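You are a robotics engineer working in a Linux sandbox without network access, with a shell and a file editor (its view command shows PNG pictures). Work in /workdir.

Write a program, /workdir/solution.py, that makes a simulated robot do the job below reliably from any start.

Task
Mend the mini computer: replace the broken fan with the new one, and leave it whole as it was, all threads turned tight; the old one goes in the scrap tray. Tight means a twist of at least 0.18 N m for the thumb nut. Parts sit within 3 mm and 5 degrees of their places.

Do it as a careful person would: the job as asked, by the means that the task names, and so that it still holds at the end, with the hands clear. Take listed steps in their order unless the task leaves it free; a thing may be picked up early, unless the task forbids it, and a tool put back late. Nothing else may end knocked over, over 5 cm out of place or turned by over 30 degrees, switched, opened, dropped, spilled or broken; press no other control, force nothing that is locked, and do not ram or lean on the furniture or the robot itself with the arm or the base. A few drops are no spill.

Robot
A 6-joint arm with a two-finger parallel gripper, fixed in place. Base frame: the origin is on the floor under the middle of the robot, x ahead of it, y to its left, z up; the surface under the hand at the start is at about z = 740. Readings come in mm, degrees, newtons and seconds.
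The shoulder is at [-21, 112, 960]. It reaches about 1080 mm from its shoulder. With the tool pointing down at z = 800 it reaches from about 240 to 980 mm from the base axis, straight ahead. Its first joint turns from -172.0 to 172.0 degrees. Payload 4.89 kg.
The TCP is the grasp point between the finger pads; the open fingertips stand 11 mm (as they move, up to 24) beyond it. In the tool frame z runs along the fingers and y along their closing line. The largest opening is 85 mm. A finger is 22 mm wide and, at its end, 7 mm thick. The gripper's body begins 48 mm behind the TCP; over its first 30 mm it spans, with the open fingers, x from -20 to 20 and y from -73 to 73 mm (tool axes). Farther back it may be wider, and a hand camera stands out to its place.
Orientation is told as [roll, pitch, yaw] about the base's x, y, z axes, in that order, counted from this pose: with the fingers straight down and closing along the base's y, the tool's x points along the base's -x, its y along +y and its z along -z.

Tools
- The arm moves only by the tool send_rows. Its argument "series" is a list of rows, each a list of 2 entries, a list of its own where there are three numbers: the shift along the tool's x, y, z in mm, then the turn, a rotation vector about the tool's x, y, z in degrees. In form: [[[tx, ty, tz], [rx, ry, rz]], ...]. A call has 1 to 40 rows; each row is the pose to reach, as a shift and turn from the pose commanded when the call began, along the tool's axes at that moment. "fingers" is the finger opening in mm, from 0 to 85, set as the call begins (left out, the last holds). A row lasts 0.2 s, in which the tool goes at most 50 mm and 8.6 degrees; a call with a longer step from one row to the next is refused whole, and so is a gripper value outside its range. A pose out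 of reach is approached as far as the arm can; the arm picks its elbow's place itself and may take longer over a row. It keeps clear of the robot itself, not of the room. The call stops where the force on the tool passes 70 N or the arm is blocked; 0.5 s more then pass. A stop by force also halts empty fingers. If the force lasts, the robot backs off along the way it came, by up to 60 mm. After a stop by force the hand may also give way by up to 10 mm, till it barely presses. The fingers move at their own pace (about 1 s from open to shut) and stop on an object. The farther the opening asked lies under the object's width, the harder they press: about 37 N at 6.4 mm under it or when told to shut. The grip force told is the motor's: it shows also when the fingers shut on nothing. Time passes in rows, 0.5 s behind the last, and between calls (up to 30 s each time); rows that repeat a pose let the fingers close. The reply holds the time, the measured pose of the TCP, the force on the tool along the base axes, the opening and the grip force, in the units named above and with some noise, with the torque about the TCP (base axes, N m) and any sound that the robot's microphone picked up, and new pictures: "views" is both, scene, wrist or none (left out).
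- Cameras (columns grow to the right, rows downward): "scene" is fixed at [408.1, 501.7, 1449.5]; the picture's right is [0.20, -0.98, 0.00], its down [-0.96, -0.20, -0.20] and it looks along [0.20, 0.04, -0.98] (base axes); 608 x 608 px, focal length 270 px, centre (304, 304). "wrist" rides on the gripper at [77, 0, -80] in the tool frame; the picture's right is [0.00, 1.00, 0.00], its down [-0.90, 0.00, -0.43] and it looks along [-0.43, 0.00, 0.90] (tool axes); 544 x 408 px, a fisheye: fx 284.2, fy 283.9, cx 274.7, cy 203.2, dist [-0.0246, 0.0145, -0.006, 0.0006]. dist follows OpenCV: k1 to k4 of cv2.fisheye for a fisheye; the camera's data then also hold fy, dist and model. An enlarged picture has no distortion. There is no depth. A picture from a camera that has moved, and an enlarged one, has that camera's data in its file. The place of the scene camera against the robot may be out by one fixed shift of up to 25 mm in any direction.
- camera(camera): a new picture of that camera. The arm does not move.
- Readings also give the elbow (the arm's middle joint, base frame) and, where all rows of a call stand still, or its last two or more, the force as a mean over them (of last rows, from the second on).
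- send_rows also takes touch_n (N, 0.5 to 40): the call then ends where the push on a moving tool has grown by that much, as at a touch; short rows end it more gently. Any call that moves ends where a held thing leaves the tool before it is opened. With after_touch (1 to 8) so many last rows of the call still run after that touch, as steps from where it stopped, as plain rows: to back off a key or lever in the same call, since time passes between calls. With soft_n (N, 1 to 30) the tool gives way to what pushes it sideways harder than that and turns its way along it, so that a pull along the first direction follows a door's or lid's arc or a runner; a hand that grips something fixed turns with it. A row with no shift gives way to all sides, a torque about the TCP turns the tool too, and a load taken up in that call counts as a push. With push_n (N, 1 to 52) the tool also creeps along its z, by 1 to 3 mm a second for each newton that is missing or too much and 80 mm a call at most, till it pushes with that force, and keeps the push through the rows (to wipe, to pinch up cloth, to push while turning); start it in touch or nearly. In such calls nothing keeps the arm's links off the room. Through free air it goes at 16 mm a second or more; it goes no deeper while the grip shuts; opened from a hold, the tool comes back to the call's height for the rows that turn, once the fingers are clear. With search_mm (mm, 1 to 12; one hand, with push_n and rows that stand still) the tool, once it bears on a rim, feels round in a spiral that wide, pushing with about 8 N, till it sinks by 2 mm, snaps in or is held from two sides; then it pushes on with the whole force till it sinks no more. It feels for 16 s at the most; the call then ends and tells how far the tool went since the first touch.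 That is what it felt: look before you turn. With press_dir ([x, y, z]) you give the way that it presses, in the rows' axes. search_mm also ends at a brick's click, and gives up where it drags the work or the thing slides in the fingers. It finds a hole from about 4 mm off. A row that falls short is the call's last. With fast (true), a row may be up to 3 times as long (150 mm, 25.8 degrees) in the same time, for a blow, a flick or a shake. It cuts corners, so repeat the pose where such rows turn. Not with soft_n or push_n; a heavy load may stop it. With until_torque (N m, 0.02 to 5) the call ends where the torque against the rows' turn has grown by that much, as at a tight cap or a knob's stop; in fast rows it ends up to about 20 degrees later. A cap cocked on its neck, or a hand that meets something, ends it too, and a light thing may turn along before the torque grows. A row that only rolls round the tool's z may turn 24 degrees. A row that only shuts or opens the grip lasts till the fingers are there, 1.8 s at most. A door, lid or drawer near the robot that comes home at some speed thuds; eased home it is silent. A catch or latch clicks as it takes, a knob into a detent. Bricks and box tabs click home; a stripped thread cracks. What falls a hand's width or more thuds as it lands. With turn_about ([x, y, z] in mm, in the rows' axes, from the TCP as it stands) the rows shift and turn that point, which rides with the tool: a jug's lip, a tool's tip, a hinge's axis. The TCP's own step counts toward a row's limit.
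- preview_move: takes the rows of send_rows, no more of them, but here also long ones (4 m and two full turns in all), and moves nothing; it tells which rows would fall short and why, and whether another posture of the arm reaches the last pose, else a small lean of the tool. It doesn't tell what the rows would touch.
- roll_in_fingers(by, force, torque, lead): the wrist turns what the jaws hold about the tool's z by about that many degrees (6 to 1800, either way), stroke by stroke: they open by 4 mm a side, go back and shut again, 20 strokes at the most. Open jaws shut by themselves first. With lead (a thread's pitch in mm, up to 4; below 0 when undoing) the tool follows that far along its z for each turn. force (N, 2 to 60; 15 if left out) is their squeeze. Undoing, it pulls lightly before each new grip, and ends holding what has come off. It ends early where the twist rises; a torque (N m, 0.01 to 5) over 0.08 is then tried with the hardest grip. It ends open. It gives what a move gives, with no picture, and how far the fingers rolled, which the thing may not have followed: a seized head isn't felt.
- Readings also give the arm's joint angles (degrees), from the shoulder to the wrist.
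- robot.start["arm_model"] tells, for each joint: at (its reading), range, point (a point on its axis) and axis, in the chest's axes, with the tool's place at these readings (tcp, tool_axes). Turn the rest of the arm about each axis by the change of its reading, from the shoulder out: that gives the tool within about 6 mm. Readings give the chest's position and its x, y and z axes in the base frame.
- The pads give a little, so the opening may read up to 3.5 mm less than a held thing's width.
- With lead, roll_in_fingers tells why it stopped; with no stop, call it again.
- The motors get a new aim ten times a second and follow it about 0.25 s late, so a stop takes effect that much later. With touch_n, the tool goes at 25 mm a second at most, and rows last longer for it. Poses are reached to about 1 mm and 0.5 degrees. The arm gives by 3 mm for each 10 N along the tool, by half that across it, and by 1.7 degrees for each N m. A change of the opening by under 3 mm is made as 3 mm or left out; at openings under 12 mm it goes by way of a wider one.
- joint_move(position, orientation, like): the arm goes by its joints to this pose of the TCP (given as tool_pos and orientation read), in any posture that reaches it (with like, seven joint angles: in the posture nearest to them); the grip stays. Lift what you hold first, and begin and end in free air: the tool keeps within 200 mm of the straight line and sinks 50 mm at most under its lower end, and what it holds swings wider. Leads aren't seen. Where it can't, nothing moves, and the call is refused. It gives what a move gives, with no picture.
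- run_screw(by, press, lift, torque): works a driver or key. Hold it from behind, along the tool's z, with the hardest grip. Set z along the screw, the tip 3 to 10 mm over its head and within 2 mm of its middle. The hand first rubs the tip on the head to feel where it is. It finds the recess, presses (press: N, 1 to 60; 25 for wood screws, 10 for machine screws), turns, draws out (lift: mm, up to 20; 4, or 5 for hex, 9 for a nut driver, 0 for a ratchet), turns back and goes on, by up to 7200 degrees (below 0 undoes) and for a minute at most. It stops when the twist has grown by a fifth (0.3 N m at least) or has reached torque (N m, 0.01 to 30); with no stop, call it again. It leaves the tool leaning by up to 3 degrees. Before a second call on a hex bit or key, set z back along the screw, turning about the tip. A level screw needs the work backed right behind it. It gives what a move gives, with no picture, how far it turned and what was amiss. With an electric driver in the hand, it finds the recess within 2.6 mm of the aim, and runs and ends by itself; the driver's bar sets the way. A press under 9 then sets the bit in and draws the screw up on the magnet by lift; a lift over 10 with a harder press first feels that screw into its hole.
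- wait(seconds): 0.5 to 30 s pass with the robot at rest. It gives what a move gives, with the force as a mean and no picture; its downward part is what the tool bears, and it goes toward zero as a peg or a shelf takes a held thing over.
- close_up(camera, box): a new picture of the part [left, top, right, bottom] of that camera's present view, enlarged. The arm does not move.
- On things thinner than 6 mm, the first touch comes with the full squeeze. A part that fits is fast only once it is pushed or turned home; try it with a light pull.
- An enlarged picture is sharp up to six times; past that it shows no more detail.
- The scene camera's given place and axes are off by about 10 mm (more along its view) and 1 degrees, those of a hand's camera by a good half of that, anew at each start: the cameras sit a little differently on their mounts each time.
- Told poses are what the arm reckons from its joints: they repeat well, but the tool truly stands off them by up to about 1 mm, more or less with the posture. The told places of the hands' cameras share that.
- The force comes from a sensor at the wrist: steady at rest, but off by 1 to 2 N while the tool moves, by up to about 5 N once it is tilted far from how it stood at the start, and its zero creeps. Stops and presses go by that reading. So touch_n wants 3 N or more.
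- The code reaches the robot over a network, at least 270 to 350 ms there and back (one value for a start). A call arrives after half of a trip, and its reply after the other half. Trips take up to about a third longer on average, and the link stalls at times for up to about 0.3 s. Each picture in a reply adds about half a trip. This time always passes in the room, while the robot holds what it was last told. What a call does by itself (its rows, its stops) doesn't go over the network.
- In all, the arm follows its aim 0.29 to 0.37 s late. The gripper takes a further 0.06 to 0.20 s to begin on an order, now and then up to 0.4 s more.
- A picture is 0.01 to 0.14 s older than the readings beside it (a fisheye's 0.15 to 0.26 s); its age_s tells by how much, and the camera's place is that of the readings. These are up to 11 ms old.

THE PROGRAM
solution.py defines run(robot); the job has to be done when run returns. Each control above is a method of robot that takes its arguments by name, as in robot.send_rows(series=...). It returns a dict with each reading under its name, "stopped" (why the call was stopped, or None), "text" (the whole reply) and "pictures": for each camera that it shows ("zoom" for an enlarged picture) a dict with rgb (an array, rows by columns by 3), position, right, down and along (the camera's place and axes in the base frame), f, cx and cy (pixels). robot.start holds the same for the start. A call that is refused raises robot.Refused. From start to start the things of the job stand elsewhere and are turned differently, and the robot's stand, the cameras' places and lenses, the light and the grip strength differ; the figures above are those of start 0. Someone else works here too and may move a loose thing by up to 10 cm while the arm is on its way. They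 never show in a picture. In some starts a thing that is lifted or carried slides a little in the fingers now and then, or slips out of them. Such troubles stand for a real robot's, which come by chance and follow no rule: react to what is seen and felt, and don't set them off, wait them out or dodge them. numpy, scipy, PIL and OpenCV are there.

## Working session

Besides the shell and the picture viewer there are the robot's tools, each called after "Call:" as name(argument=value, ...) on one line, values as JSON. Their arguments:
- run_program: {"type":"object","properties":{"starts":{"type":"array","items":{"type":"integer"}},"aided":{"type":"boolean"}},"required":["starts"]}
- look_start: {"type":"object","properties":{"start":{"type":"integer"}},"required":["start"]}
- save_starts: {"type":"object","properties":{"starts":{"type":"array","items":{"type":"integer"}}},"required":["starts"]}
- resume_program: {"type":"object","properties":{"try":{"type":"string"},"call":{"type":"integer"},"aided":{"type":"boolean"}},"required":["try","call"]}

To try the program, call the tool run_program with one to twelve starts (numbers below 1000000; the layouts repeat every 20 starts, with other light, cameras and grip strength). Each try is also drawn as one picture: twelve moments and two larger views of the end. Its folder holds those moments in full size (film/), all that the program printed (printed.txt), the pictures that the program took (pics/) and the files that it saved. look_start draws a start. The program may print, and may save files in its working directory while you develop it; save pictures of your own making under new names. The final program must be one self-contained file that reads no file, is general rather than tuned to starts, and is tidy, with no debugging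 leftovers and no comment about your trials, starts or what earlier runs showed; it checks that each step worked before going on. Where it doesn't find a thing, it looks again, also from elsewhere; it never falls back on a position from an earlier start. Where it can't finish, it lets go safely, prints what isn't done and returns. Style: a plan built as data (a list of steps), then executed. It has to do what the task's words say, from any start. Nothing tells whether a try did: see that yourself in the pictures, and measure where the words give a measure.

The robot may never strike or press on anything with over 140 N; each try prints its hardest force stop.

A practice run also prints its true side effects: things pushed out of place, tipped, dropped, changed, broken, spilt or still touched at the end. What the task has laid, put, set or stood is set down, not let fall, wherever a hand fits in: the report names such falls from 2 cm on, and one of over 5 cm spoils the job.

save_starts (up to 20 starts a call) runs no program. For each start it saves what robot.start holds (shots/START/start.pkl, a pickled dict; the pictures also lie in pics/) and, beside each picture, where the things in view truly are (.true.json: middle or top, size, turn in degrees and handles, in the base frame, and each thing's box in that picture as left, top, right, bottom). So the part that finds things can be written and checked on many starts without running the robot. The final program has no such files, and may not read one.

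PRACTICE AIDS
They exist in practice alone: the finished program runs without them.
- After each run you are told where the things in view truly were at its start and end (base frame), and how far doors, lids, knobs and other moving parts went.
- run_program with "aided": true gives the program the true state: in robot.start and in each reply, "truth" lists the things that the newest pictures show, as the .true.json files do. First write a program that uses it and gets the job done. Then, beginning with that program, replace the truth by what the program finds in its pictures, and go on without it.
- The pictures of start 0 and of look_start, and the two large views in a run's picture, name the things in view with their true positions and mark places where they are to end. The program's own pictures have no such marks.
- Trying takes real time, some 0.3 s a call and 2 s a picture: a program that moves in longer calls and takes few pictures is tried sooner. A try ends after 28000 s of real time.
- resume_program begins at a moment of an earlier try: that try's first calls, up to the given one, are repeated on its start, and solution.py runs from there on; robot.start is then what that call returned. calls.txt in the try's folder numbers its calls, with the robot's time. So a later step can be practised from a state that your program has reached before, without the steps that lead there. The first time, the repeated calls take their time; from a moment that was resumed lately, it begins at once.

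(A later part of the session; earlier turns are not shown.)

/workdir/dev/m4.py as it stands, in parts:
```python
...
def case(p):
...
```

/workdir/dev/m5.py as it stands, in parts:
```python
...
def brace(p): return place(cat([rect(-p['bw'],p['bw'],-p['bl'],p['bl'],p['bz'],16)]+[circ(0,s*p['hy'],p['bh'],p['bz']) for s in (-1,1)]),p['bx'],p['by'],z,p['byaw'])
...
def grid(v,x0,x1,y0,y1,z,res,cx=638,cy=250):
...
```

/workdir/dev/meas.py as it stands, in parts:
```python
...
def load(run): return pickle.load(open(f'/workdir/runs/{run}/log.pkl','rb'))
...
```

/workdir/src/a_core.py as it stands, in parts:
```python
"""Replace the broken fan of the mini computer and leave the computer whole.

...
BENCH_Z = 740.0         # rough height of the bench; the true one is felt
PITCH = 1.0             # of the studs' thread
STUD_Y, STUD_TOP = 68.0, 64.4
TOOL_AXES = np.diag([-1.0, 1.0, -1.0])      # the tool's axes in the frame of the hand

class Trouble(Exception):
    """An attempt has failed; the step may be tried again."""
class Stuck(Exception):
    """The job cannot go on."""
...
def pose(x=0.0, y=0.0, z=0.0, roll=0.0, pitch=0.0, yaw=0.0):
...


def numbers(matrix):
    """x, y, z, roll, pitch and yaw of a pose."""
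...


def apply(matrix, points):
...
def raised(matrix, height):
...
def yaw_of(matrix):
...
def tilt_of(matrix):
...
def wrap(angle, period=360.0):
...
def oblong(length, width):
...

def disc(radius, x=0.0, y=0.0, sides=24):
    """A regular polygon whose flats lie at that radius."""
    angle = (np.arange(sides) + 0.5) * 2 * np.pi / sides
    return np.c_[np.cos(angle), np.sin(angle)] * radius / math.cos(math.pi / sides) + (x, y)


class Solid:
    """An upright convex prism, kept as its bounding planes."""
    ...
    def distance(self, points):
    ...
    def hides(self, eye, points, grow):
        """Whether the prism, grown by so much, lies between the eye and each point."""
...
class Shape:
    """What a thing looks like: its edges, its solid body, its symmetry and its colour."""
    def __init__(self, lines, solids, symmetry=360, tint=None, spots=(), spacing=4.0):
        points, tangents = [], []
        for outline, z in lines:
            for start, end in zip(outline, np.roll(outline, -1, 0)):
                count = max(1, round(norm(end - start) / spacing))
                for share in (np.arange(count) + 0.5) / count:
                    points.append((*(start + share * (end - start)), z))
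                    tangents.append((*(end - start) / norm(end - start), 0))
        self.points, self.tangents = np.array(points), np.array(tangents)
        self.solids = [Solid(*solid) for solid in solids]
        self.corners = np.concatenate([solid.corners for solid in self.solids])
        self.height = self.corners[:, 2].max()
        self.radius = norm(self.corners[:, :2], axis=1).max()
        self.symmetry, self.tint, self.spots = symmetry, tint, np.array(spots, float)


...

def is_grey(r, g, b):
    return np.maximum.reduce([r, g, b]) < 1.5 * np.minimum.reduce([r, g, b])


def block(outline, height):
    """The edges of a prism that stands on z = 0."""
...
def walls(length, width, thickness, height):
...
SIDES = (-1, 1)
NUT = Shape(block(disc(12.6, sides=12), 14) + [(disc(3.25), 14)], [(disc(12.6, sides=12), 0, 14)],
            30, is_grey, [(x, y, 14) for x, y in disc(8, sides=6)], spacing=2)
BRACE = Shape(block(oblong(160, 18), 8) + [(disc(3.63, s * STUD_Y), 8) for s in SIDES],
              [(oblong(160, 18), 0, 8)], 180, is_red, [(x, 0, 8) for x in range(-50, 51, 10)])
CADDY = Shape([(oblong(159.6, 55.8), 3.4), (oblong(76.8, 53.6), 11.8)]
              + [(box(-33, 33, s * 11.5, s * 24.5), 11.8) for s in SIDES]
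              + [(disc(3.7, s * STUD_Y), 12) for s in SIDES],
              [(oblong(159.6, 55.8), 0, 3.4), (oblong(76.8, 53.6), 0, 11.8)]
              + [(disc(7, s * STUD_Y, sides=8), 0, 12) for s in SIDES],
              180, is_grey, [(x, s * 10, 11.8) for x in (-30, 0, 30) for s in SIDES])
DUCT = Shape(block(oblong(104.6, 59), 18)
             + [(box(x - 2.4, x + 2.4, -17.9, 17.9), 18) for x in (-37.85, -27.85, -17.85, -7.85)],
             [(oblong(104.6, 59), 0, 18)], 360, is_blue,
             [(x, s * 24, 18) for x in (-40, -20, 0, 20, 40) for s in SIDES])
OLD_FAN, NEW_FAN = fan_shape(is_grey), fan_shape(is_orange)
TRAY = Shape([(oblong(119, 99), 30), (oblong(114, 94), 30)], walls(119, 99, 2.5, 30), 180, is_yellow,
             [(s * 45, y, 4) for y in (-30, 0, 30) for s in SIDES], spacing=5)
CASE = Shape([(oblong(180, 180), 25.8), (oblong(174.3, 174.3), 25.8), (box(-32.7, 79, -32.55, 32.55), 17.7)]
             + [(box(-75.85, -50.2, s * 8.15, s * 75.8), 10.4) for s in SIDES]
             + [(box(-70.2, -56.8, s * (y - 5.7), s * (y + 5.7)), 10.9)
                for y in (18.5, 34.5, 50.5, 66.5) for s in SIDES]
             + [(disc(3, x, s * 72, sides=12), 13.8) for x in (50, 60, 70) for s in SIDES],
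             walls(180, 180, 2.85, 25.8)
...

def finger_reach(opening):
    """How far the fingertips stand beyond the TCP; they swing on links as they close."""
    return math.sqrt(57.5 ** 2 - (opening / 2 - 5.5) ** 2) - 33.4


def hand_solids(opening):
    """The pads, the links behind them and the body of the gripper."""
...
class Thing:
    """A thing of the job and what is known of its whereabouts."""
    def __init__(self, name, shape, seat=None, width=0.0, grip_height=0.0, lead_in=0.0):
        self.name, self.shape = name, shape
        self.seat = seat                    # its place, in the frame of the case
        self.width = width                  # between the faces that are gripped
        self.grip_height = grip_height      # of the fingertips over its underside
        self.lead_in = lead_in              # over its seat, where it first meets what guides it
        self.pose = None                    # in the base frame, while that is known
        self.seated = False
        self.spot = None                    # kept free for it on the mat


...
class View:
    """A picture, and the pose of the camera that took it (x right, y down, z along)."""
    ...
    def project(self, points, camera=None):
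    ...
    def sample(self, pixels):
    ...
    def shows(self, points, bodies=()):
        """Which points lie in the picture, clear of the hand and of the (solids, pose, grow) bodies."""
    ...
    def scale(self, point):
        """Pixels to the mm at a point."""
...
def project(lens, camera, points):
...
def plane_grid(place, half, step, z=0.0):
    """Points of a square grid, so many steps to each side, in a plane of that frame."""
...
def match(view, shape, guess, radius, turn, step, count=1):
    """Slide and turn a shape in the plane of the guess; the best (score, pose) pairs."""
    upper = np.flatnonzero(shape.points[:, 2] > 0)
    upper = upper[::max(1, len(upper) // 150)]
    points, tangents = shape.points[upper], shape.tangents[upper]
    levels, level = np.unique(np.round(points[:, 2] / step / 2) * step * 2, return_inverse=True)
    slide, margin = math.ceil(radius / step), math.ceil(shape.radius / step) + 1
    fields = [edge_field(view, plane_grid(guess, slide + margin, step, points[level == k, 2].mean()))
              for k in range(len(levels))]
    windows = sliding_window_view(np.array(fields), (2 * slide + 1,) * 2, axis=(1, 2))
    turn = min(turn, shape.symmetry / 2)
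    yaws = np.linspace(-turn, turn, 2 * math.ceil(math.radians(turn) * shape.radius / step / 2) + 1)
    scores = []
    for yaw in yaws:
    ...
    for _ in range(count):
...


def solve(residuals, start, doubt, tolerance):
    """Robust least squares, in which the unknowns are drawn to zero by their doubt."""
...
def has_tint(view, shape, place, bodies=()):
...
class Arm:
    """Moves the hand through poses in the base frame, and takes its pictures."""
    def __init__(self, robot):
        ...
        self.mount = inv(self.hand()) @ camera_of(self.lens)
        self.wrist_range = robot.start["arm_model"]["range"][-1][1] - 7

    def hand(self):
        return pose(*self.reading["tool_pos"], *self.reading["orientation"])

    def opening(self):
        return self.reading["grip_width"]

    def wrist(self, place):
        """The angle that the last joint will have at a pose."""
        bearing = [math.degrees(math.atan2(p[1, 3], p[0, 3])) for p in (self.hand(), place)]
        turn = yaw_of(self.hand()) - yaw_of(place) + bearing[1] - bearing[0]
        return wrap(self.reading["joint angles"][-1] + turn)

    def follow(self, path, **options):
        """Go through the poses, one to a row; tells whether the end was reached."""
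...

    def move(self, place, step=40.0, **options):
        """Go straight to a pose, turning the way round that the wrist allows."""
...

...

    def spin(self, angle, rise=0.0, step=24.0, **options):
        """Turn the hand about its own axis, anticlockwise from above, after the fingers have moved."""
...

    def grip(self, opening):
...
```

View /workdir/m1.png

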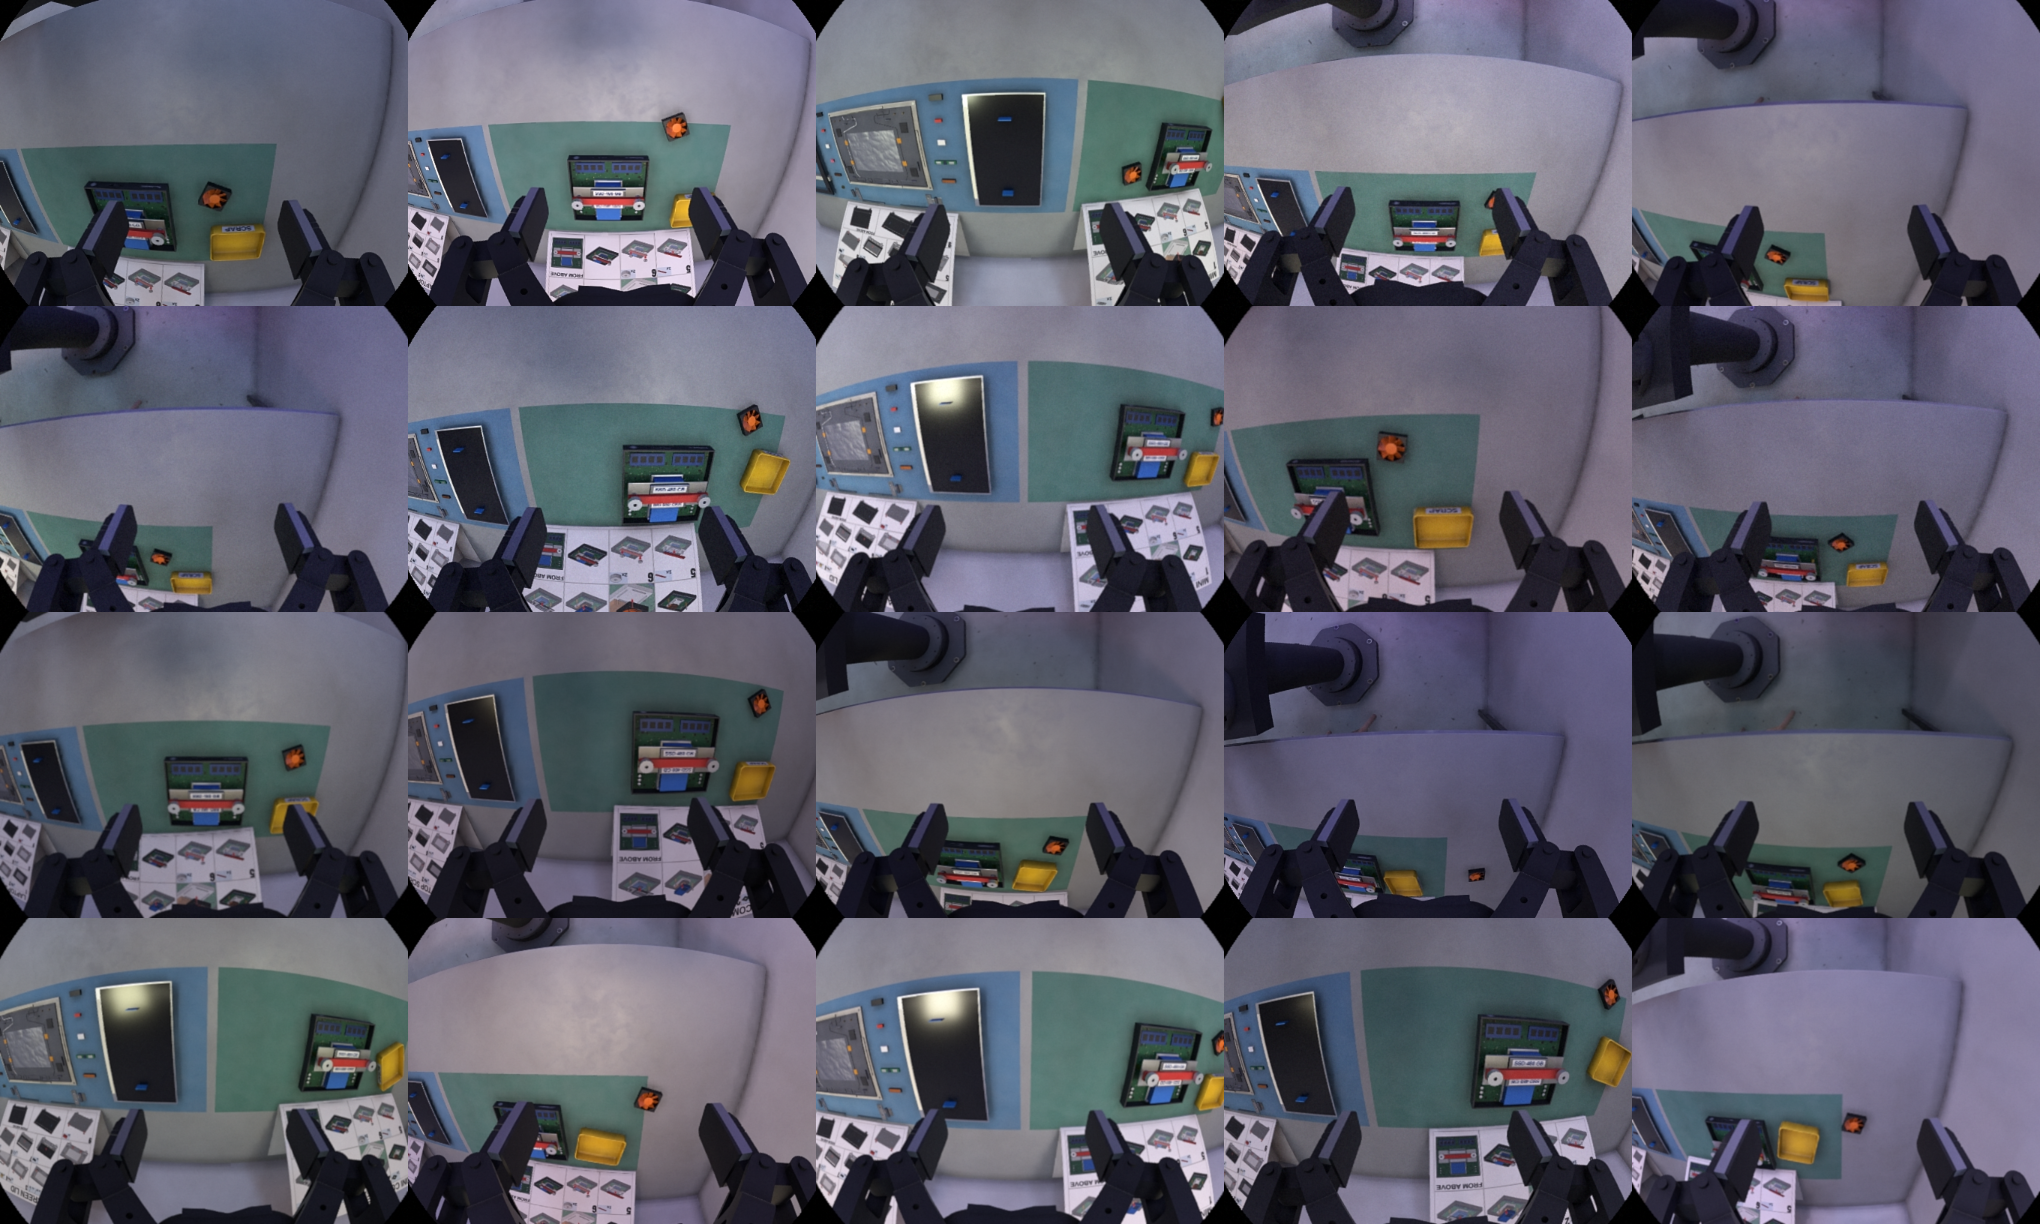

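```bash
cd /workdir && python3 - <<'EOF'
s=open('src/a_core.py').read()
def rep(a,b):
    global s
    assert s.count(a)==1,a
    s=s.replace(a,b)
rep('''TOOL_AXES =''','''TRAVEL = 116.0          # height of the TCP over the bench at which a load clears everything
REACH, WRIST = 895.0, 240.0     # of the upright hand from the first axis; from the TCP to the wrist
TIGHT = 0.3             # N m
ATTEMPTS = 6
TOOL_AXES =''')
rep('''def disc(radius''','''def bevelled(length, width, bevel):
    x, y = length / 2, width / 2
    half = np.array([(x - bevel, -y), (x, bevel - y), (x, y - bevel), (x - bevel, y)])
    return np.r_[half, -half]


def disc(radius''')
rep('''        self.solids = [Solid(*solid) for solid in solids]
''','''        self.lines, self.prisms, self.solids = lines, solids, [Solid(*solid) for solid in solids]
        covered = [solid.hides(np.array([0, 0, 1e4]), self.points, -0.25) for solid in self.solids]
        self.upper = np.flatnonzero(~np.any(covered, 0) & (self.points[:, 2] > 3))
''')
rep('''    upper = np.flatnonzero(shape.points[:, 2] > 0)
    upper = upper[::max(1, len(upper) // 150)]
''','''    upper = shape.upper[::max(1, len(shape.upper) // 150)]
''')
rep('''def is_grey(r, g, b):
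    return np.maximum.reduce([r, g, b]) < 1.5 * np.minimum.reduce([r, g, b])
''','''def is_grey(r, g, b):
    return np.maximum.reduce([r, g, b]) < 1.7 * np.minimum.reduce([r, g, b])
''')
rep('''NUT = Shape(block(disc(12.6, sides=12), 14) + [(disc(3.25), 14)], [(disc(12.6, sides=12), 0, 14)],
            30,''','''NUT = Shape([(disc(12.6, sides=12), 14), (disc(12.6, sides=12), 3), (disc(3.25), 14)],
            [(disc(12.6, sides=12), 3, 14), (disc(6, sides=6), 0, 3)],
            30,''')
rep('''[(oblong(119, 99), 30), (oblong(114, 94), 30)], walls(119, 99, 2.5, 30), 180, is_yellow,
             [''','''[(bevelled(119, 99, 5), 30), (bevelled(114, 94, 4), 30)], walls(119, 99, 2.5, 30), 180,
             is_yellow, [''')
rep('''def finger_reach(''','''def assembled(parts):
    """The shape of the case with these parts in their seats."""
    def moved(outline, seat):
        return outline @ seat[:2, :2].T + seat[:2, 3]

    lines = [(moved(outline, part.seat), z + part.seat[2, 3])
             for part in parts if part.shape is not NUT for outline, z in part.shape.lines]
    solids = [(moved(outline, part.seat), low + part.seat[2, 3], high + part.seat[2, 3])
              for part in parts for outline, low, high in part.shape.prisms]
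    return Shape(CASE.lines + lines, CASE.prisms + solids, 360, is_red,
                 [(0, y, 56.4) for y in range(-40, 41, 10)])


def finger_reach(''')
rep('''        self.spot = None                    # kept free for it on the mat
''','''
    def opening(self):
        """Of the fingers, as they come down round it or let it go."""
        return self.width + 10
''')
rep('''        self.wrist_range = robot.start["arm_model"]["range"][-1][1] - 7
''','''        self.wrist_range = robot.start["arm_model"]["range"][-1][1] - 7
        self.first_axis = np.array(robot.start["arm_model"]["point"][0][:2]) + robot.start["chest position"][:2]
''')
i=s.index('    def move(self, place'); j=s.index('    def spin(')
s=s[:i]+'''    def within_reach(self, place):
        """The pose, leant about the TCP as far as it takes to reach it."""
        outward = place[:2, 3] - self.first_axis
        lean = math.asin(np.clip((norm(outward) - REACH) / WRIST, 0, 0.4))
        leant = place.copy()
        axis = np.array([outward[1], -outward[0], 0]) / norm(outward)
        leant[:3, :3] = Rotation.from_rotvec(lean * axis).as_matrix() @ place[:3, :3]
        return leant

    def way_to(self, place):
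        """The change of the pose's numbers, turning the way round that the wrist allows."""
        change = numbers(place) - numbers(self.aim)
        turn = self.reading["joint angles"][-1] - self.wrist(place)
        change[5] = turn + wrap(change[5] - turn)
        return change

    def go(self, place, **options):
        """Go straight to a pose, through what should be free air."""
        change = self.way_to(place)
        spare = abs(change[5]) - 8 * (norm(change[:3]) / 40 + 1)
        if spare > 24 and tilt_of(self.aim) < 3:
            self.must(self.spin(math.copysign(spare, change[5]), **options))
            change = self.way_to(place)
        rows = max(1, math.ceil(norm(change[:3]) / 40), math.ceil(norm(change[3:]) / 8))
        shares = np.r_[0.35 / rows, (np.arange(1, rows + 1) - 0.3) / rows, 1, 1]
        path = [pose(*numbers(self.aim) + share * change) for share in shares]
        for first in range(0, len(path), 40):
            self.must(self.follow(path[first:first + 40], **options))

    def must(self, arrived):
        if not arrived:
            raise Trouble("the arm was stopped: " + self.reading["stopped"])

    def creep(self, rise, force, slow=8.0, **options):
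        """Move straight up or down until that force is felt; tells whether it went all the way.

        The steps are short over the last so many mm of a way down and the first of a way up.
        """
        slow = min(slow, abs(rise))
        short, rest = math.ceil(slow / 1.3), abs(rise) - slow
        long = math.ceil(rest / 5)
        steps = [slow / max(short, 1)] * short + [rest / max(long, 1)] * long
        heights = np.cumsum(steps if rise > 0 else steps[::-1]) * np.sign(rise)
        return self.follow([raised(self.aim, height) for height in heights], touch_n=force, **options)

    def settle(self, place):
        """Come down onto a pose in short steps, and take out the arm's offset on the way."""
        self.go(raised(place, 2.4))
        for height in (1.2, 0):
            offset = numbers(inv(self.hand()) @ raised(place, height + 1.2))
            aim = raised(self.aim @ pose(*0.7 * offset), -1.2)
            self.must(self.follow([aim, aim]))

'''+s[j:]
open('src/a_core.py','w').write(s)
EOF
cat > src/b_job.py <<'EOF'


# ------------------------------------------------------------------------------------------ mat

class Mat:
    """Where the mat round the computer has been seen bare."""
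    STEP, HALF = 3.0, 115

    def __init__(self, centre):
        self.centre, self.grid = centre, plane_grid(centre, self.HALF, self.STEP)
        self.bare = np.zeros(self.grid.shape[:2], bool)
        self.hue = None

    def update(self, view, bodies):
        colours = np.log(view.sample(view.project(self.grid)) + 4)
        hues = colours - colours.mean(2, keepdims=True)
        seen = view.shows(self.grid.reshape(-1, 3), bodies).reshape(self.bare.shape)
        if self.hue is None:
            away = np.abs(apply(inv(self.centre), self.grid)).max(2)
            self.hue = np.median(hues[seen & (away > 100) & (away < 130)], 0)
        self.bare[seen] = norm(hues - self.hue, axis=2)[seen] < 0.15

    def covered(self, shape, place, margin):
        local = apply(inv(place), self.grid)[..., :2]
        return (np.abs(local) < np.abs(shape.corners[:, :2]).max(0) + margin).all(2)

    def spots(self, thing, taken, gap):
        """Poses at which a thing would lie on bare mat with room for the fingers, nearest first."""
        free = self.bare.copy()
        for other, place in taken:
            free &= ~self.covered(other.shape, place, gap if other.shape is CASE else gap + 10)
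        offsets = np.abs(np.arange(-40, 41) * self.STEP)
        x, y = offsets[:, None], offsets[None, :]
        length, width = np.abs(thing.shape.corners[:, :2]).max(0) + 5
        print_ = ((x < length) & (y < width)) | ((x < 15) & (y < thing.opening() / 2 + 12))
        found = []
        for yaw, footprint in ((0, print_), (90, print_.T)):
            fits = cv2.erode(free.astype(np.uint8), footprint.astype(np.uint8), borderValue=0)
            found += [(point, yaw) for point in self.grid[::2, ::2][fits[::2, ::2] > 0]]
        home = (self.centre @ thing.seat)[:3, 3]
        found.sort(key=lambda spot: norm(spot[0] - home))
        return (pose(*point, yaw=yaw_of(self.centre) + yaw) for point, yaw in found)


# ------------------------------------------------------------------------------------------ job

LYING = (3, 3, 0.15, 0.05, 0.05, 5)     # doubts about the pose of a thing that lies flat,
HELD = (3, 0.7, 3, 1.5, 5, 2)           # of one in the fingers,
FREE = (5, 5, 5, 2, 2, 3)               # and of one seen with a camera not yet calibrated


class Job:
    """The things of the job, and the steps that deal with them."""

    def __init__(self, robot):
        self.arm, self.bench, self.mat = Arm(robot), BENCH_Z, None
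        self.case, self.tray = Thing("computer", CASE), Thing("scrap tray", TRAY)
        self.old_fan = Thing("broken fan", OLD_FAN, pose(z=18), 50, 5.5, 3.5)
        self.new_fan = Thing("new fan", NEW_FAN, pose(z=18), 50, 5.5, 3.5)
        self.duct = Thing("air duct", DUCT, pose(22.75, 0, 18), 59, 6, 15.5)
        self.caddy = Thing("drive caddy", CADDY, pose(z=36.4, yaw=90), 54, 5, 28)
        self.brace = Thing("brace", BRACE, pose(z=48.4, yaw=90), 18, 1.7, 16)
        self.nuts = [Thing(f"{name} thumb nut", NUT, pose(0, s * STUD_Y, 56.4), 25, 4, 8)
                     for s, name in zip(SIDES, ("right", "left"))]
        self.covers = [self.duct, self.caddy, self.brace]
        self.things = [self.case, self.tray, self.old_fan, self.new_fan, *self.covers, *self.nuts]
        for part in (self.old_fan, *self.covers, *self.nuts):
            part.seated = True
        self.held, self.in_hand = None, None

    # -- what is where

    def put_case(self, place):
        self.case.pose = place
        for thing in self.things:
            if thing.seated:
                thing.pose = place @ thing.seat

    def standing(self, *besides):
        return [thing for thing in self.things
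                if thing.pose is not None and thing is not self.held and thing not in besides]

    def bodies(self, *besides):
        """What may hide something from the camera."""
        bodies = [(thing.shape.solids, thing.pose, 0.7) for thing in self.standing(*besides)]
        if self.held and self.held not in besides:
            bodies.append((self.held.shape.solids, self.arm.hand() @ self.in_hand, 1.5))
        return bodies

    def clearance(self, hand, opening, *besides):
        """The room between the hand at that pose and the things that stand about."""
        solids = hand_solids(opening)
        tips = apply(hand, np.concatenate([solid.corners for solid in solids]))
        room = [30.0]
        for thing in self.standing(*besides):
            rim = apply(inv(hand) @ thing.pose, np.r_[thing.shape.points, thing.shape.corners])
            room += [solid.distance(rim).min() for solid in solids]
            room += [solid.distance(apply(inv(thing.pose), tips)).min() for solid in thing.shape.solids]
        return min(room)

    def sight(self, view, thing, guess, radius, doubt=LYING, turn=15.0):
        """The pose of a thing that lies near the guess, or None."""
        step = max(0.8, 1.2 / view.scale(guess[:3, 3]), thing.shape.radius / 80)
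        _, place = match(view, thing.shape, guess, radius, turn, step)[0]
        bodies = self.bodies(thing)
        place, agreement = refine(view, thing.shape, place, doubt, bodies)
        return place if agreement > 0.55 and has_tint(view, thing.shape, place, bodies) else None

    def spot(self, view, thing, shape, around, radius):
        """The pose of a thing that lies anywhere in the plane of a pose, or None."""
        step = max(1.2 / view.scale(around[:3, 3]), shape.radius / 35)
        bodies = self.bodies(thing)
        twins = [other.pose[:3, 3] for other in self.standing(thing) if other.shape is shape]
        best = 0.55, None
        for _, place in match(view, shape, around, radius, 180, step, 6):
            place, agreement = refine(view, shape, place, LYING, bodies, 2 * step)
            if (agreement > best[0] and has_tint(view, shape, place, bodies)
                    and all(norm(place[:3, 3] - twin) > 15 for twin in twins)):
                best = agreement, place
        return best[1]

    def overlook(self, x, y, height=260.0, yaw=0.0):
        """The whole view from above a place on the bench, and that place."""
        self.rise()
        self.arm.go(self.arm.within_reach(pose(x, y, self.bench + height, yaw=yaw) @ pose(x=-50)),
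                    **({} if self.held else {"fingers": 85}))
        view = self.arm.look()
        if self.mat:
            self.mat.update(view, self.bodies())
        return view, pose(x, y, self.bench)

    def search(self, thing):
        """Look for a loose thing from above: where it was last, and then all round the computer."""
        x, y = self.case.pose[:2, 3]
        lookouts = [(x - 60, y + 170, 0), (x - 60, y - 120, 0), (x - 40, y + 250, 60), (x - 40, y - 150, -60),
                    (x - 220, y + 250, 0), (x - 220, y - 100, 0)]
        if thing.pose is not None:
            lookouts.insert(0, (*thing.pose[:2, 3], 0))
        thing.pose, thing.seated = None, False
        for x, y, yaw in lookouts:
            view, around = self.overlook(x, y, 140 if self.held or thing.shape is NUT else 220, yaw)
            thing.pose = self.spot(view, thing, thing.shape, around, 200)
            if thing.pose is not None:
                return
        raise Trouble(f"the {thing.name} is not to be seen")

    def locate(self, thing):
        """Take a close look at a thing from where the hand is; tells whether it was there."""
        subject = self.case if thing.seated else thing
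        view = self.arm.look(apply(subject.pose, subject.shape.corners), 14)
        place = self.sight(view, subject, subject.pose, 14)
        if place is None:
            return False
        if subject is self.case:
            self.put_case(place)
        if thing.seated:
            view = self.arm.look(apply(thing.pose, thing.shape.corners), 8)
            place = self.sight(view, thing, thing.pose, 3)
        if place is not None:
            thing.pose = place
        return place is not None

    def locate_case(self):
        """Find the case from where the hand is, or else from above."""
        if not self.locate(self.case):
            view, around = self.overlook(*self.case.pose[:2, 3], 160)
            place = self.spot(view, self.case, CASE, around, 120)
            if place is not None:
                self.put_case(place)
            raise Trouble("the computer is not where it was")

    # -- carrying

    def rise(self):
        """Go straight up to the height for travel."""
        arm = self.arm
        for _ in range(4):
            left = self.bench + TRAVEL - arm.aim[2, 3]
            if left < 2:
                return
            if arm.creep(left, 5, slow=4 if self.held else 0):
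                continue
            self.check_grip()
            arm.aim = arm.hand()
        raise Stuck("the hand is caught on something")

    def travel(self, place, **options):
        """Go to the height for travel, and there over that pose of the hand."""
        self.rise()
        over = pose(*place[:2, 3], self.bench + TRAVEL, yaw=yaw_of(place))
        self.arm.go(self.arm.within_reach(over), **options)

    def check_grip(self):
        thing = self.held
        if thing and abs(self.arm.opening() - thing.width) > 3.5:
            thing.pose, self.held = self.arm.hand() @ self.in_hand, None
            thing.pose = pose(*thing.pose[:2, 3], self.bench, yaw=yaw_of(thing.pose))
            raise Trouble(f"the {thing.name} has slipped out of the fingers")

    def check_hold(self):
        """See how the held thing sits in the fingers."""
        self.check_grip()
        thing, hand = self.held, self.arm.hand()
        view = self.arm.look(apply(hand @ self.in_hand, thing.shape.corners), 5)
        doubt = (*HELD[:5], 8) if thing.shape is NUT else HELD
        best = 0.55, None
        for sunk, pitch in itertools.product((0, -3, -6), (0, 6, -6, 14, -14)):
            _, place = match(view, thing.shape, hand @ self.in_hand @ pose(z=sunk, pitch=pitch), 8, 2, 0.8)[0]
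            place, agreement = refine(view, thing.shape, place, doubt)
            if agreement > best[0]:
                best = agreement, place
            if agreement > 0.78:
                break
        if best[1] is None:
            raise Trouble(f"the {thing.name} sits askew in the fingers")
        self.in_hand = inv(hand) @ best[1]

    def grasp_for(self, thing, wrist):
        """The hand's pose for gripping a thing: clear of all else, with the last joint near that angle."""
        height = thing.grip_height + finger_reach(thing.width)
        grasps = [thing.pose @ pose(z=height, yaw=yaw) for yaw in range(0, 360, min(180, thing.shape.symmetry))]
        grasps = [grasp for grasp in grasps if abs(self.arm.wrist(grasp)) < self.arm.wrist_range]
        rooms = [min(self.clearance(grasp, thing.opening(), thing), 2 if thing.seated else 6) for grasp in grasps]
        if max(rooms) < -1:
            raise Trouble(f"there is no room for the fingers round the {thing.name}")
        return min((grasp for grasp, room in zip(grasps, rooms) if room > max(rooms) - 0.5),
                   key=lambda grasp: abs(self.arm.wrist(grasp) - wrist))

    def take(self, thing, wrist=0.0):
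        """Find a thing and close the fingers on it."""
        arm = self.arm
        if thing.pose is None:
            self.search(thing)
        self.travel(self.grasp_for(thing, wrist), fingers=thing.opening())
        if not self.locate(thing):
            if thing.seated:
                self.locate_case()
            else:
                self.search(thing)
            raise Trouble(f"the {thing.name} was not where it had been")
        grasp = arm.within_reach(self.grasp_for(thing, wrist))
        above = min(30.0, arm.aim[2, 3] - grasp[2, 3] - 3)
        if abs(arm.way_to(grasp)[5]) > 20:
            self.travel(grasp)
        arm.settle(raised(grasp, above))
        arm.must(arm.creep(-above, 4, slow=3))
        arm.grip(thing.width - 10)
        if abs(arm.opening() - thing.width) > 2.5:
            arm.grip(thing.opening())
            raise Trouble(f"the fingers have not closed on the {thing.name}")
        self.held, self.in_hand = thing, inv(arm.hand()) @ thing.pose

    def pick_up(self, thing):
        if self.held is not thing:
            self.take(thing)
        if thing is self.duct and thing.seated:
            self.arm.must(self.arm.follow([raised(self.arm.aim, z) for z in (1, 2, 3, 4, 4)]))
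        thing.seated = False
        self.rise()
        self.check_grip()

    def hand_for(self, place):
        """The hand's pose that brings the held thing to a pose, or to one that is as good."""
        hands = [place @ pose(yaw=yaw) @ inv(self.in_hand) for yaw in range(0, 360, self.held.shape.symmetry)]
        hands = [hand for hand in hands if abs(self.arm.wrist(hand)) < self.arm.wrist_range] or hands
        return min(hands, key=lambda hand: abs(self.arm.way_to(hand)[5]))

    def let_go(self):
        thing, self.held = self.held, None
        thing.pose = self.arm.hand() @ self.in_hand
        self.arm.grip(thing.opening())
        self.rise()

    def set_down(self, place):
        """Lower the held thing onto a free level place, and let go when it is borne."""
        arm, thing = self.arm, self.held
        self.check_hold()
        hand = arm.within_reach(self.hand_for(place))
        arm.go(raised(hand, 34))
        self.check_grip()
        touched = not arm.creep(-38, 3, slow=9)
        self.check_grip()
        if not touched or arm.hand()[2, 3] > hand[2, 3] + 6:
            raise Trouble(f"the {thing.name} has not come down where it should")
        self.let_go()
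        thing.pose = pose(*thing.pose[:2, 3], place[2, 3], yaw=yaw_of(thing.pose))

    def free_spot(self, thing):
        """A place on the mat for a thing that leaves room for those that are still to come off."""
        coming = [part for part in (self.caddy, self.brace, self.duct) if part.seated and part is not thing]
        for gap, others in ((10, coming), (3, coming), (3, [])):
            taken = [(other, other.pose) for other in self.standing(thing) if not other.seated]
            for part in (*others, thing):
                reach = pose(z=part.grip_height + finger_reach(part.width))
                place = next((place for place in self.mat.spots(part, taken, gap)
                              if self.clearance(place @ reach, part.opening(), part) > 6), None)
                if place is None:
                    break
                taken.append((part, place))
            else:
                return pose(*place[:2, 3], self.bench, yaw=yaw_of(place))
        raise Stuck(f"there is no room on the mat for the {thing.name}")

    # -- the steps

    def find_computer(self):
        whole = assembled([*self.covers, *self.nuts])
        for x, y in ((650, 250), (650, 0), (600, 480), (650, -250), (450, 250), (450, -150)):
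            view, around = self.overlook(x, y, 280)
            place = self.spot(view, self.case, whole, around, 200)
            if place is not None:
                return self.put_case(place)
        raise Trouble("the computer is not to be seen")

    def calibrate(self):
        """Find how the camera really sits on the hand, from views of the computer from all sides."""
        arm, whole = self.arm, assembled([*self.covers, *self.nuts])
        views = []
        for x, y, z, yaw in ((-30, 0, 200, 0), (30, 40, 130, -90), (-10, -50, 130, -10),
                             (30, -30, 130, 80), (0, 30, 150, 165)):
            arm.go(pose(x, y, z) @ pose(*self.case.pose[:3, 3], yaw=yaw), fingers=85)
            views.append(arm.look(apply(self.case.pose, whole.corners), 14))
        for radius in (16, 3):
            sightings = []
            for view in views:
                view.camera = view.hand @ arm.mount
                _, place = match(view, whole, self.case.pose, radius, 3, 2.0 if radius > 3 else 1.0)[0]
                place, agreement = refine(view, whole, place, FREE, reach=radius / 5 + 2)
                if agreement > 0.55:
                    points = whole.points[view.shows(apply(place, whole.points), [(whole.solids, place, -0.25)])]
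                    sightings.append((view, points, view.project(apply(place, points))))
            if len(sightings) < 4:
                self.find_computer()
                raise Trouble("the views of the computer are not clear")

            def residuals(values):
                mount = arm.mount @ pose(*values[:6])
                place = self.case.pose @ pose(*values[6:8], yaw=values[8])
                return np.concatenate([(view.project(apply(place, points), view.hand @ mount) - pixels).ravel()
                                       for view, points, pixels in sightings])

            values = solve(residuals, np.zeros(9), np.array([8, 8, 8, 2, 2, 2, 20, 20, 5.0]), 3.0)
            if np.median(np.abs(residuals(values))) > 2:
                raise Trouble("the views of the computer do not agree")
            arm.mount = arm.mount @ pose(*values[:6])
            self.put_case(self.case.pose @ pose(*values[6:8], yaw=values[8]))

    def feel_height(self):
        """Touch the brace with shut fingers: the pictures cannot tell the camera's height on the hand."""
        arm, top = self.arm, self.brace.pose @ pose(z=BRACE.height)
        touch = pose(*top[:2, 3], top[2, 3] + finger_reach(4), yaw=yaw_of(self.case.pose))
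        self.travel(touch, fingers=4)
        arm.go(raised(touch, 7))
        if arm.creep(-14, 3, slow=14):
            raise Trouble("the brace was not felt")
        arm.follow([raised(arm.aim, -1.2)] * 2)
        arm.force()
        error = arm.hand()[2, 3] - finger_reach(arm.opening()) - top[2, 3]
        self.bench += error
        arm.mount = raised(arm.mount, error)
        self.put_case(pose(*self.case.pose[:2, 3], self.bench, yaw=yaw_of(self.case.pose)))

    def survey(self):
        """Map the mat, and find the tray and the new fan."""
        self.mat = Mat(self.case.pose)
        x, y = self.case.pose[:2, 3]
        for side in (-130, 170):
            view, around = self.overlook(x + 10, y + side, 220)
            for thing in (self.tray, self.new_fan):
                if thing.pose is None:
                    thing.pose = self.spot(view, thing, thing.shape, around, 200)
        for thing in (self.tray, self.new_fan):
            if thing.pose is None:
                self.search(thing)

    def on_thread(self):
        """Whether the held nut hangs on its stud; if it does not, the hand stays a little higher."""
        arm = self.arm
        start, idle = arm.aim, 0.0
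        for height in np.arange(1, 6) * 0.8:
            arm.follow([raised(start, height)])
            if arm.force()[2] < idle - 1.5:
                arm.follow([start])
                return True
        return False

    def undo(self, nut):
        """Turn a nut until it comes off its stud."""
        arm = self.arm
        if self.held is not nut:
            self.take(nut, 150)
        for _ in range(14):
            stroke = 30 * math.floor((arm.reading["joint angles"][-1] + arm.wrist_range) / 30)
            if stroke:
                arm.must(arm.spin(stroke, PITCH * stroke / 360, fingers=nut.width - 10))
                nut.turns += stroke / 360
                if nut.turns > 4.5 and not self.on_thread():
                    return
            arm.must(arm.spin(-330 if arm.reading["joint angles"][-1] + 330 < arm.wrist_range else -300,
                              fingers=nut.opening()))
        raise Stuck(f"the {nut.name} does not come off")

    def lay_aside(self, thing):
        if thing.shape is NUT and thing.seated:
            self.undo(thing)
        self.pick_up(thing)
        place = self.free_spot(thing)
        self.travel(self.hand_for(place))
        self.set_down(place)

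    def scrap(self, fan):
        self.pick_up(fan)
        tray = self.tray
        if tray.pose is None:
            self.search(tray)
        hands = [tray.pose @ pose(yaw=yaw) for yaw in (90, -90)]
        self.travel(min(hands, key=lambda hand: abs(self.arm.wrist(hand))))
        if not self.locate(tray):
            self.search(tray)
            raise Trouble("the tray was not where it had been")
        self.set_down(tray.pose @ pose(z=4))

    def bring_over_seat(self, thing, wrist=None):
        """Hold a thing just over what will guide it into its seat."""
        arm = self.arm
        hand = self.hand_for(self.case.pose @ thing.seat)
        if wrist is not None:
            hand = hand @ pose(yaw=arm.wrist(hand) - wrist)
        self.travel(hand)
        self.locate_case()
        self.check_hold()
        hand = self.hand_for(self.case.pose @ thing.seat)
        if raised(hand, thing.lead_in + 12)[2, 3] < arm.aim[2, 3] - 10:
            arm.go(raised(hand, thing.lead_in + 12))
            self.check_hold()
            hand = self.hand_for(self.case.pose @ thing.seat)
        arm.settle(raised(hand, thing.lead_in + 2))
        return hand

    def install(self, thing):
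        arm = self.arm
        self.pick_up(thing)
        hand = self.bring_over_seat(thing)
        for force in (3, 5, 7):
            arm.creep(hand[2, 3] - 3 - arm.aim[2, 3], force, slow=40)
            self.check_grip()
            gap = arm.hand()[2, 3] - hand[2, 3]
            if gap < 1 or gap > thing.lead_in - 2:
                break
        if thing is self.duct and gap < 4:
            arm.creep(-9, 25, slow=9)
            gap = arm.hand()[2, 3] - hand[2, 3]
        if gap > 1:
            raise Trouble(f"the {thing.name} stopped {gap:.1f} mm over its seat")
        self.let_go()
        thing.seated = True
EOF
sed -i 's/^        self.seated = False$/        self.seated = False\n        self.turns = 0.0                    # by which a nut has been undone/' src/a_core.py
cat > dev/build.py <<'EOF'
"""build.py [dev footer] : concatenates the sources into solution.py"""
import sys,glob,os
os.chdir('/workdir')
s=''.join(open(f).read() for f in sorted(glob.glob('src/[a-z]_*.py')))
for f in sys.argv[1:]:
    if f.endswith('.pkl'):
        import base64; s+='\nSTATE=%r\n'%base64.b64encode(open(f,'rb').read())
    else: s+='\n\n'+open(f).read()
open('solution.py','w').write(s); compile(s,'solution.py','exec'); print(len(s.splitlines()),'lines')
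EOF
cat > dev/log.py <<'EOF'
# ---- development logging
import pickle as _pk, base64 as _b64, zlib as _z, traceback as _tb
_LOG=open('log.txt','w'); _VIEWS=[]; _N=[0]; _TRUTH=[None]
def note(*a): print(*a,file=_LOG,flush=True)
def fmt(p): return None if p is None else np.round(numbers(p),2).tolist()
class Spy:
    def __init__(s,r): s.r=r; s.start=r.start; s.Refused=r.Refused
    def __getattr__(s,name):
        def call(**k):
            rep=getattr(s.r,name)(**k); _N[0]+=1
            if rep.get('truth'): _TRUTH[0]=rep['truth']
            kk={a:(len(b) if a=='series' else b) for a,b in k.items()}
            if 'series' in k: kk['end']=np.round(np.ravel(k['series'][-1]),1).tolist()
            heard=[l for l in rep['text'].split('\n') if l.startswith('heard')]
            note(f"{_N[0]:4d} t{rep.get('clock')} {name} {kk} -> p{rep.get('tool_pos')} o{rep.get('orientation')} F{rep.get('mean force',rep.get('contact_force'))} T{rep.get('torque')} w{rep.get('grip_width')} g{rep.get('gripper_force')} j{rep.get('joint angles',[0])[-1]}",*heard,(rep['stopped'] or '')[:70])
            return rep
        return call
_look=Arm.look
def look(self,*a,**k):
    v=_look(self,*a,**k); lens={a:b for a,b in v.lens.items() if a!='rgb'}
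    with open('views.pkl','ab') as f: _pk.dump(dict(n=_N[0],lens=lens,jpg=cv2.imencode('.jpg',v.lens['rgb'],[1,95])[1],camera=v.camera,hand=v.hand,opening=v.opening,truth=_TRUTH[0]),f)
    for t in _TRUTH[0] or []:
        if 'centre' in t: note('        true',t['name'],t['centre'],t['yaw'],t['tilt'])
    _TRUTH[0]=None
    return v
Arm.look=look
_refine=refine
def refine(view,shape,guess,*a,**k):
    p,ag=_refine(view,shape,guess,*a,**k)
    name=next((n for n,v in globals().items() if v is shape),'whole')
    note('      refine',name,fmt(p),round(ag,2),'hand:',fmt(inv(view.hand)@p) if view.hand is not None else '')
    return p,ag
def save_state(job,tag):
    d=dict(bench=job.bench,mount=job.arm.mount,aim=job.arm.aim,lens={**job.arm.lens,'rgb':np.zeros((408,544,1),np.uint8)},model=job.arm.robot.start['arm_model'],
           things=[(t.pose,t.seated,t.turns) for t in job.things],held=job.things.index(job.held) if job.held else None,in_hand=job.in_hand,
           mat=job.mat and (job.mat.centre,job.mat.bare,job.mat.hue),n=_N[0])
    open(f'state_{_N[0]}.pkl','wb').write(_z.compress(_pk.dumps(d)))
    note('=====',tag,'state',_N[0],'mount',fmt(job.arm.mount),'bench',round(job.bench,2),'case',fmt(job.case.pose))
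def load_state(robot):
    d=_pk.loads(_z.decompress(_b64.b64decode(STATE))); _N[0]=d['n']
    robot.start={**robot.start,'arm_model':d['model'],'pictures':{'wrist':d['lens']}}
    job=Job(robot); job.bench=d['bench']; job.arm.mount=d['mount']; job.arm.aim=d['aim']
    for t,(t.pose,t.seated,t.turns) in zip(job.things,d['things']): pass
    job.held=None if d['held'] is None else job.things[d['held']]; job.in_hand=d['in_hand']
    if d['mat']: job.mat=Mat(d['mat'][0]); job.mat.bare,job.mat.hue=d['mat'][1:]
    return job
def do(job,steps):
    for f,*a in steps:
        for k in range(3):
            try: f(*a); break
            except Trouble as e:
                print('trouble',f.__name__,[x.name for x in a],e); note('TROUBLE',e)
        else: return False
        save_state(job,f.__name__+' '+' '.join(x.name for x in a)); print(f.__name__,[x.name for x in a],_N[0],job.arm.reading['clock'])
    return True
EOF
cat > dev/r1.py <<'EOF'
def run(robot):
    j=Job(Spy(robot))
    do(j,[(j.find_computer,),(j.calibrate,),(j.feel_height,),(j.survey,),*[(j.lay_aside,t) for t in (*j.nuts,j.brace,j.caddy,j.duct)],(j.scrap,j.old_fan),
          *[(j.install,t) for t in (j.new_fan,j.duct,j.caddy,j.brace)]])
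EOF
python3 dev/build.py dev/log.py dev/r1.py
cat > dev/t3.py <<'EOF'
import sys,time,pickle,json,glob,os; sys.path.insert(0,'/workdir'); os.chdir('/tmp')
from solution import *
import solution
class R: Refused=Exception
for s in (0,1,6,8,10,11,17):
    r=R(); r.start=pickle.load(open(f'/workdir/shots/{s}/start.pkl','rb'))
    j=Job(r); a=j.arm; v=View(a.lens,a.hand()@a.mount,a.hand(),85)
    whole=assembled([*j.covers,*j.nuts]); t=time.time()
    p=j.spot(v,j.case,whole,pose(650,250,740),200); print(s,fmt(p),round(time.time()-t,1))
    if p is None: continue
    j.put_case(p); j.mat=Mat(p); j.mat.update(v,j.bodies())
    for th in (j.tray,j.new_fan): th.pose=j.spot(v,th,th.shape,pose(650,420,740),200); print('   ',fmt(th.pose))
    im=cv2.cvtColor(j.mat.bare.astype(np.uint8)*255,cv2.COLOR_GRAY2BGR)
    try:
      for th in (*j.nuts,j.brace,j.caddy,j.duct):
        t=time.time(); th.seated=False; th.pose=None; th.pose=j.free_spot(th); print('      ',th.name,fmt(th.pose),round(time.time()-t,1))
        im[j.mat.covered(th.shape,th.pose,0)]=(0,0,255)
    except Exception as e: print(repr(e))
    cv2.imwrite(f'/tmp/mat{s}.png',np.vstack([im,v.sample(v.project(j.mat.grid))[...,::-1]]))
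cv2.imwrite('/workdir/m1.png',np.hstack([cv2.imread(f) for f in sorted(glob.glob('/tmp/mat*.png'))]))
EOF
python3 dev/t3.py; grep whole /tmp/log.txt | head -20
```

```text
1044 lines
0 [648.01, 251.85, 740.13, -0.0, -0.03, 0.55] 0.6
    [722.29, 487.45, 740.02, 0.01, -0.0, -91.18]
    [583.65, 432.74, 740.01, 0.0, -0.0, -23.6]
       right thumb nut [795.32, 220.27, 740.0, 0.0, 0.0, 0.55] 0.2
       left thumb nut [649.94, 362.87, 740.0, 0.0, 0.0, 90.55] 0.2
       brace [512.41, 313.54, 740.0, 0.0, 0.0, 90.55] 0.1
       drive caddy [581.42, 2.2, 740.0, 0.0, 0.0, 0.55] 0.1
       air duct [556.43, 103.96, 740.0, 0.0, 0.0, 0.55] 0.0
1 [729.57, 246.77, 739.88, -0.0, 0.02, -0.15] 0.7
    [764.47, 219.31, 740.0, 0.0, 0.0, 89.16]
    [571.63, 390.92, 740.0, 0.0, 0.0, 22.46]
       right thumb nut [780.25, 123.63, 740.0, 0.0, 0.0, 89.85] 0.1
       left thumb nut [780.9, 375.63, 740.0, 0.0, 0.0, -0.15] 0.1
       brace [594.56, 244.11, 740.0, 0.0, 0.0, 89.85] 0.1
       drive caddy [648.19, 99.97, 740.0, 0.0, 0.0, -0.15] 0.0
       air duct [690.94, 393.86, 740.0, 0.0, 0.0, -0.15] 0.0
6 [691.44, 307.81, 740.15, 0.01, -0.0, -0.29] 0.7
    [660.95, 572.32, 740.0, -0.0, -0.0, 80.3]
    [536.63, 487.26, 740.01, 0.0, -0.0, 30.55]
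       right thumb nut [771.78, 178.4, 740.0, 0.0, 0.0, -0.29] 0.1
       left thumb nut [689.06, 430.82, 740.0, 0.0, 0.0, 89.71] 0.1
       brace [556.42, 305.49, 740.0, 0.0, 0.0, 89.71] 0.1
       drive caddy [561.48, 119.46, 740.0, 0.0, 0.0, 89.71] 0.0
       air duct [681.69, 160.86, 740.0, 0.0, 0.0, -0.29] 0.0
8 None 0.4
10 [638.87, 253.37, 739.95, 0.0, 0.0, -0.25] 0.7
    [690.53, 280.22, 740.0, -0.0, -0.0, -84.9]
    [549.97, 453.87, 739.99, 0.0, 0.0, 20.17]
       right thumb nut [719.3, 124.01, 740.0, 0.0, 0.0, -0.25] 0.1
       left thumb nut [618.39, 370.46, 740.0, 0.0, 0.0, 89.75] 0.1
       brace [503.86, 250.97, 740.0, 0.0, 0.0, 89.75] 0.1
       drive caddy [580.79, 10.63, 740.0, 0.0, 0.0, -0.25] 0.0
       air duct [629.22, 106.41, 740.0, 0.0, 0.0, -0.25] 0.0
11 [682.96, 202.28, 739.82, -0.01, 0.02, 0.37] 0.6
    [750.52, 427.43, 740.01, 0.0, 0.0, -90.56]
    [554.44, 405.7, 740.0, -0.0, 0.0, 36.38]
       right thumb nut [681.35, -10.74, 740.0, 0.0, 0.0, 90.37] 0.1
       left thumb nut [667.16, 325.18, 740.0, 0.0, 0.0, 90.37] 0.1
       brace [547.95, 204.4, 740.0, 0.0, 0.0, 90.37] 0.1
       drive caddy [603.19, 12.76, 740.0, 0.0, 0.0, 90.37] 0.0
       air duct [728.92, 55.57, 740.0, 0.0, 0.0, 0.37] 0.0
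17 [640.27, 343.49, 739.85, -0.0, -0.0, 0.06] 0.7
    [710.33, 567.28, 740.02, 0.0, -0.0, -90.22]
    None
       right thumb nut [769.32, 292.62, 740.0, 0.0, 0.0, 0.06] 0.1
       left thumb nut [607.13, 490.46, 740.0, 0.0, 0.0, 90.06] 0.1
       brace [505.28, 340.36, 740.0, 0.0, 0.0, 90.06] 0.2
       drive caddy [541.46, 154.4, 740.0, 0.0, 0.0, 90.06] 0.0
       air duct [661.42, 196.51, 740.0, 0.0, 0.0, 0.06] 0.0
      refine whole [648.01, 251.85, 740.13, -0.0, -0.03, 0.55] 0.65 hand: [246.21, -162.05, -265.47, -0.0, -0.03, 0.55]
      refine whole [650.74, 270.22, 740.01, 0.0, -0.0, -178.22] 0.42 hand: [248.94, -143.68, -265.59, 0.0, -0.0, -178.22]
      refine whole [626.57, 261.57, 739.97, -0.01, 0.01, 1.38] 0.41 hand: [224.77, -152.33, -265.63, -0.01, 0.01, 1.38]
      refine whole [700.05, 271.24, 739.99, 0.0, 0.01, 1.49] 0.3 hand: [298.25, -142.66, -265.61, 0.0, 0.01, 1.49]
      refine whole [749.99, 257.83, 739.96, -0.0, -0.01, 178.8] 0.36 hand: [348.19, -156.07, -265.64, -0.0, -0.01, 178.8]
      refine whole [516.18, 266.72, 740.01, 0.0, 0.01, -179.87] 0.17 hand: [114.38, -147.18, -265.59, 0.0, 0.01, -179.87]
      refine whole [729.57, 246.77, 739.88, -0.0, 0.02, -0.15] 0.7 hand: [220.07, -14.43, -345.94, 0.1, 0.02, -0.15]
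      refine whole [710.54, 246.53, 739.96, 0.0, 0.0, 177.33] 0.37 hand: [201.04, -14.66, -345.87, -0.1, -0.0, 177.33]
      refine whole [729.68, 253.18, 739.93, 0.01, 0.01, 0.61] 0.55 hand: [220.18, -8.01, -345.89, 0.11, 0.01, 0.61]
      refine whole [728.77, 238.16, 740.03, 0.0, -0.01, 179.89] 0.52 hand: [219.27, -23.04, -345.81, -0.1, -0.01, 179.89]
      refine whole [780.26, 244.23, 739.97, 0.0, 0.01, -2.51] 0.39 hand: [270.76, -16.96, -345.86, 0.1, 0.01, -2.51]
      refine whole [644.73, 247.13, 740.0, 0.0, 0.01, 179.69] 0.36 hand: [135.23, -14.07, -345.82, -0.1, 0.01, 179.69]
      refine whole [691.44, 307.81, 740.15, 0.01, -0.0, -0.29] 0.63 hand: [167.74, 107.61, -305.55, 0.01, -0.0, -0.29]
      refine whole [691.75, 298.03, 740.11, 0.01, -0.01, 0.52] 0.51 hand: [168.05, 97.83, -305.59, 0.01, -0.01, 0.52]
      refine whole [674.74, 305.04, 740.0, -0.0, -0.01, -179.85] 0.39 hand: [151.04, 104.84, -305.7, -0.0, -0.01, -179.85]
      refine whole [760.3, 314.26, 739.97, -0.0, 0.0, 0.75] 0.39 hand: [236.6, 114.06, -305.73, -0.0, 0.0, 0.75]
      refine whole [692.56, 315.68, 739.97, 0.0, 0.01, 1.47] 0.54 hand: [168.86, 115.48, -305.73, 0.0, 0.01, 1.47]
      refine whole [675.21, 315.69, 739.97, -0.01, -0.0, -178.94] 0.38 hand: [151.51, 115.49, -305.73, -0.01, -0.0, -178.94]
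      refine whole [636.24, 194.83, 740.04, -0.01, -0.01, 0.74] 0.7 hand: [179.67, -205.57, -269.38, -0.01, 0.09, 0.74]
      refine whole [548.99, 213.37, 740.02, 0.0, -0.0, 179.85] 0.3 hand: [92.42, -187.03, -269.24, 0.0, -0.1, 179.85][ WARN:0@2.629] global loadsave.cpp:1063 imwrite_ Unsupported depth image for selected encoder is fallbacked to CV_8U.
```

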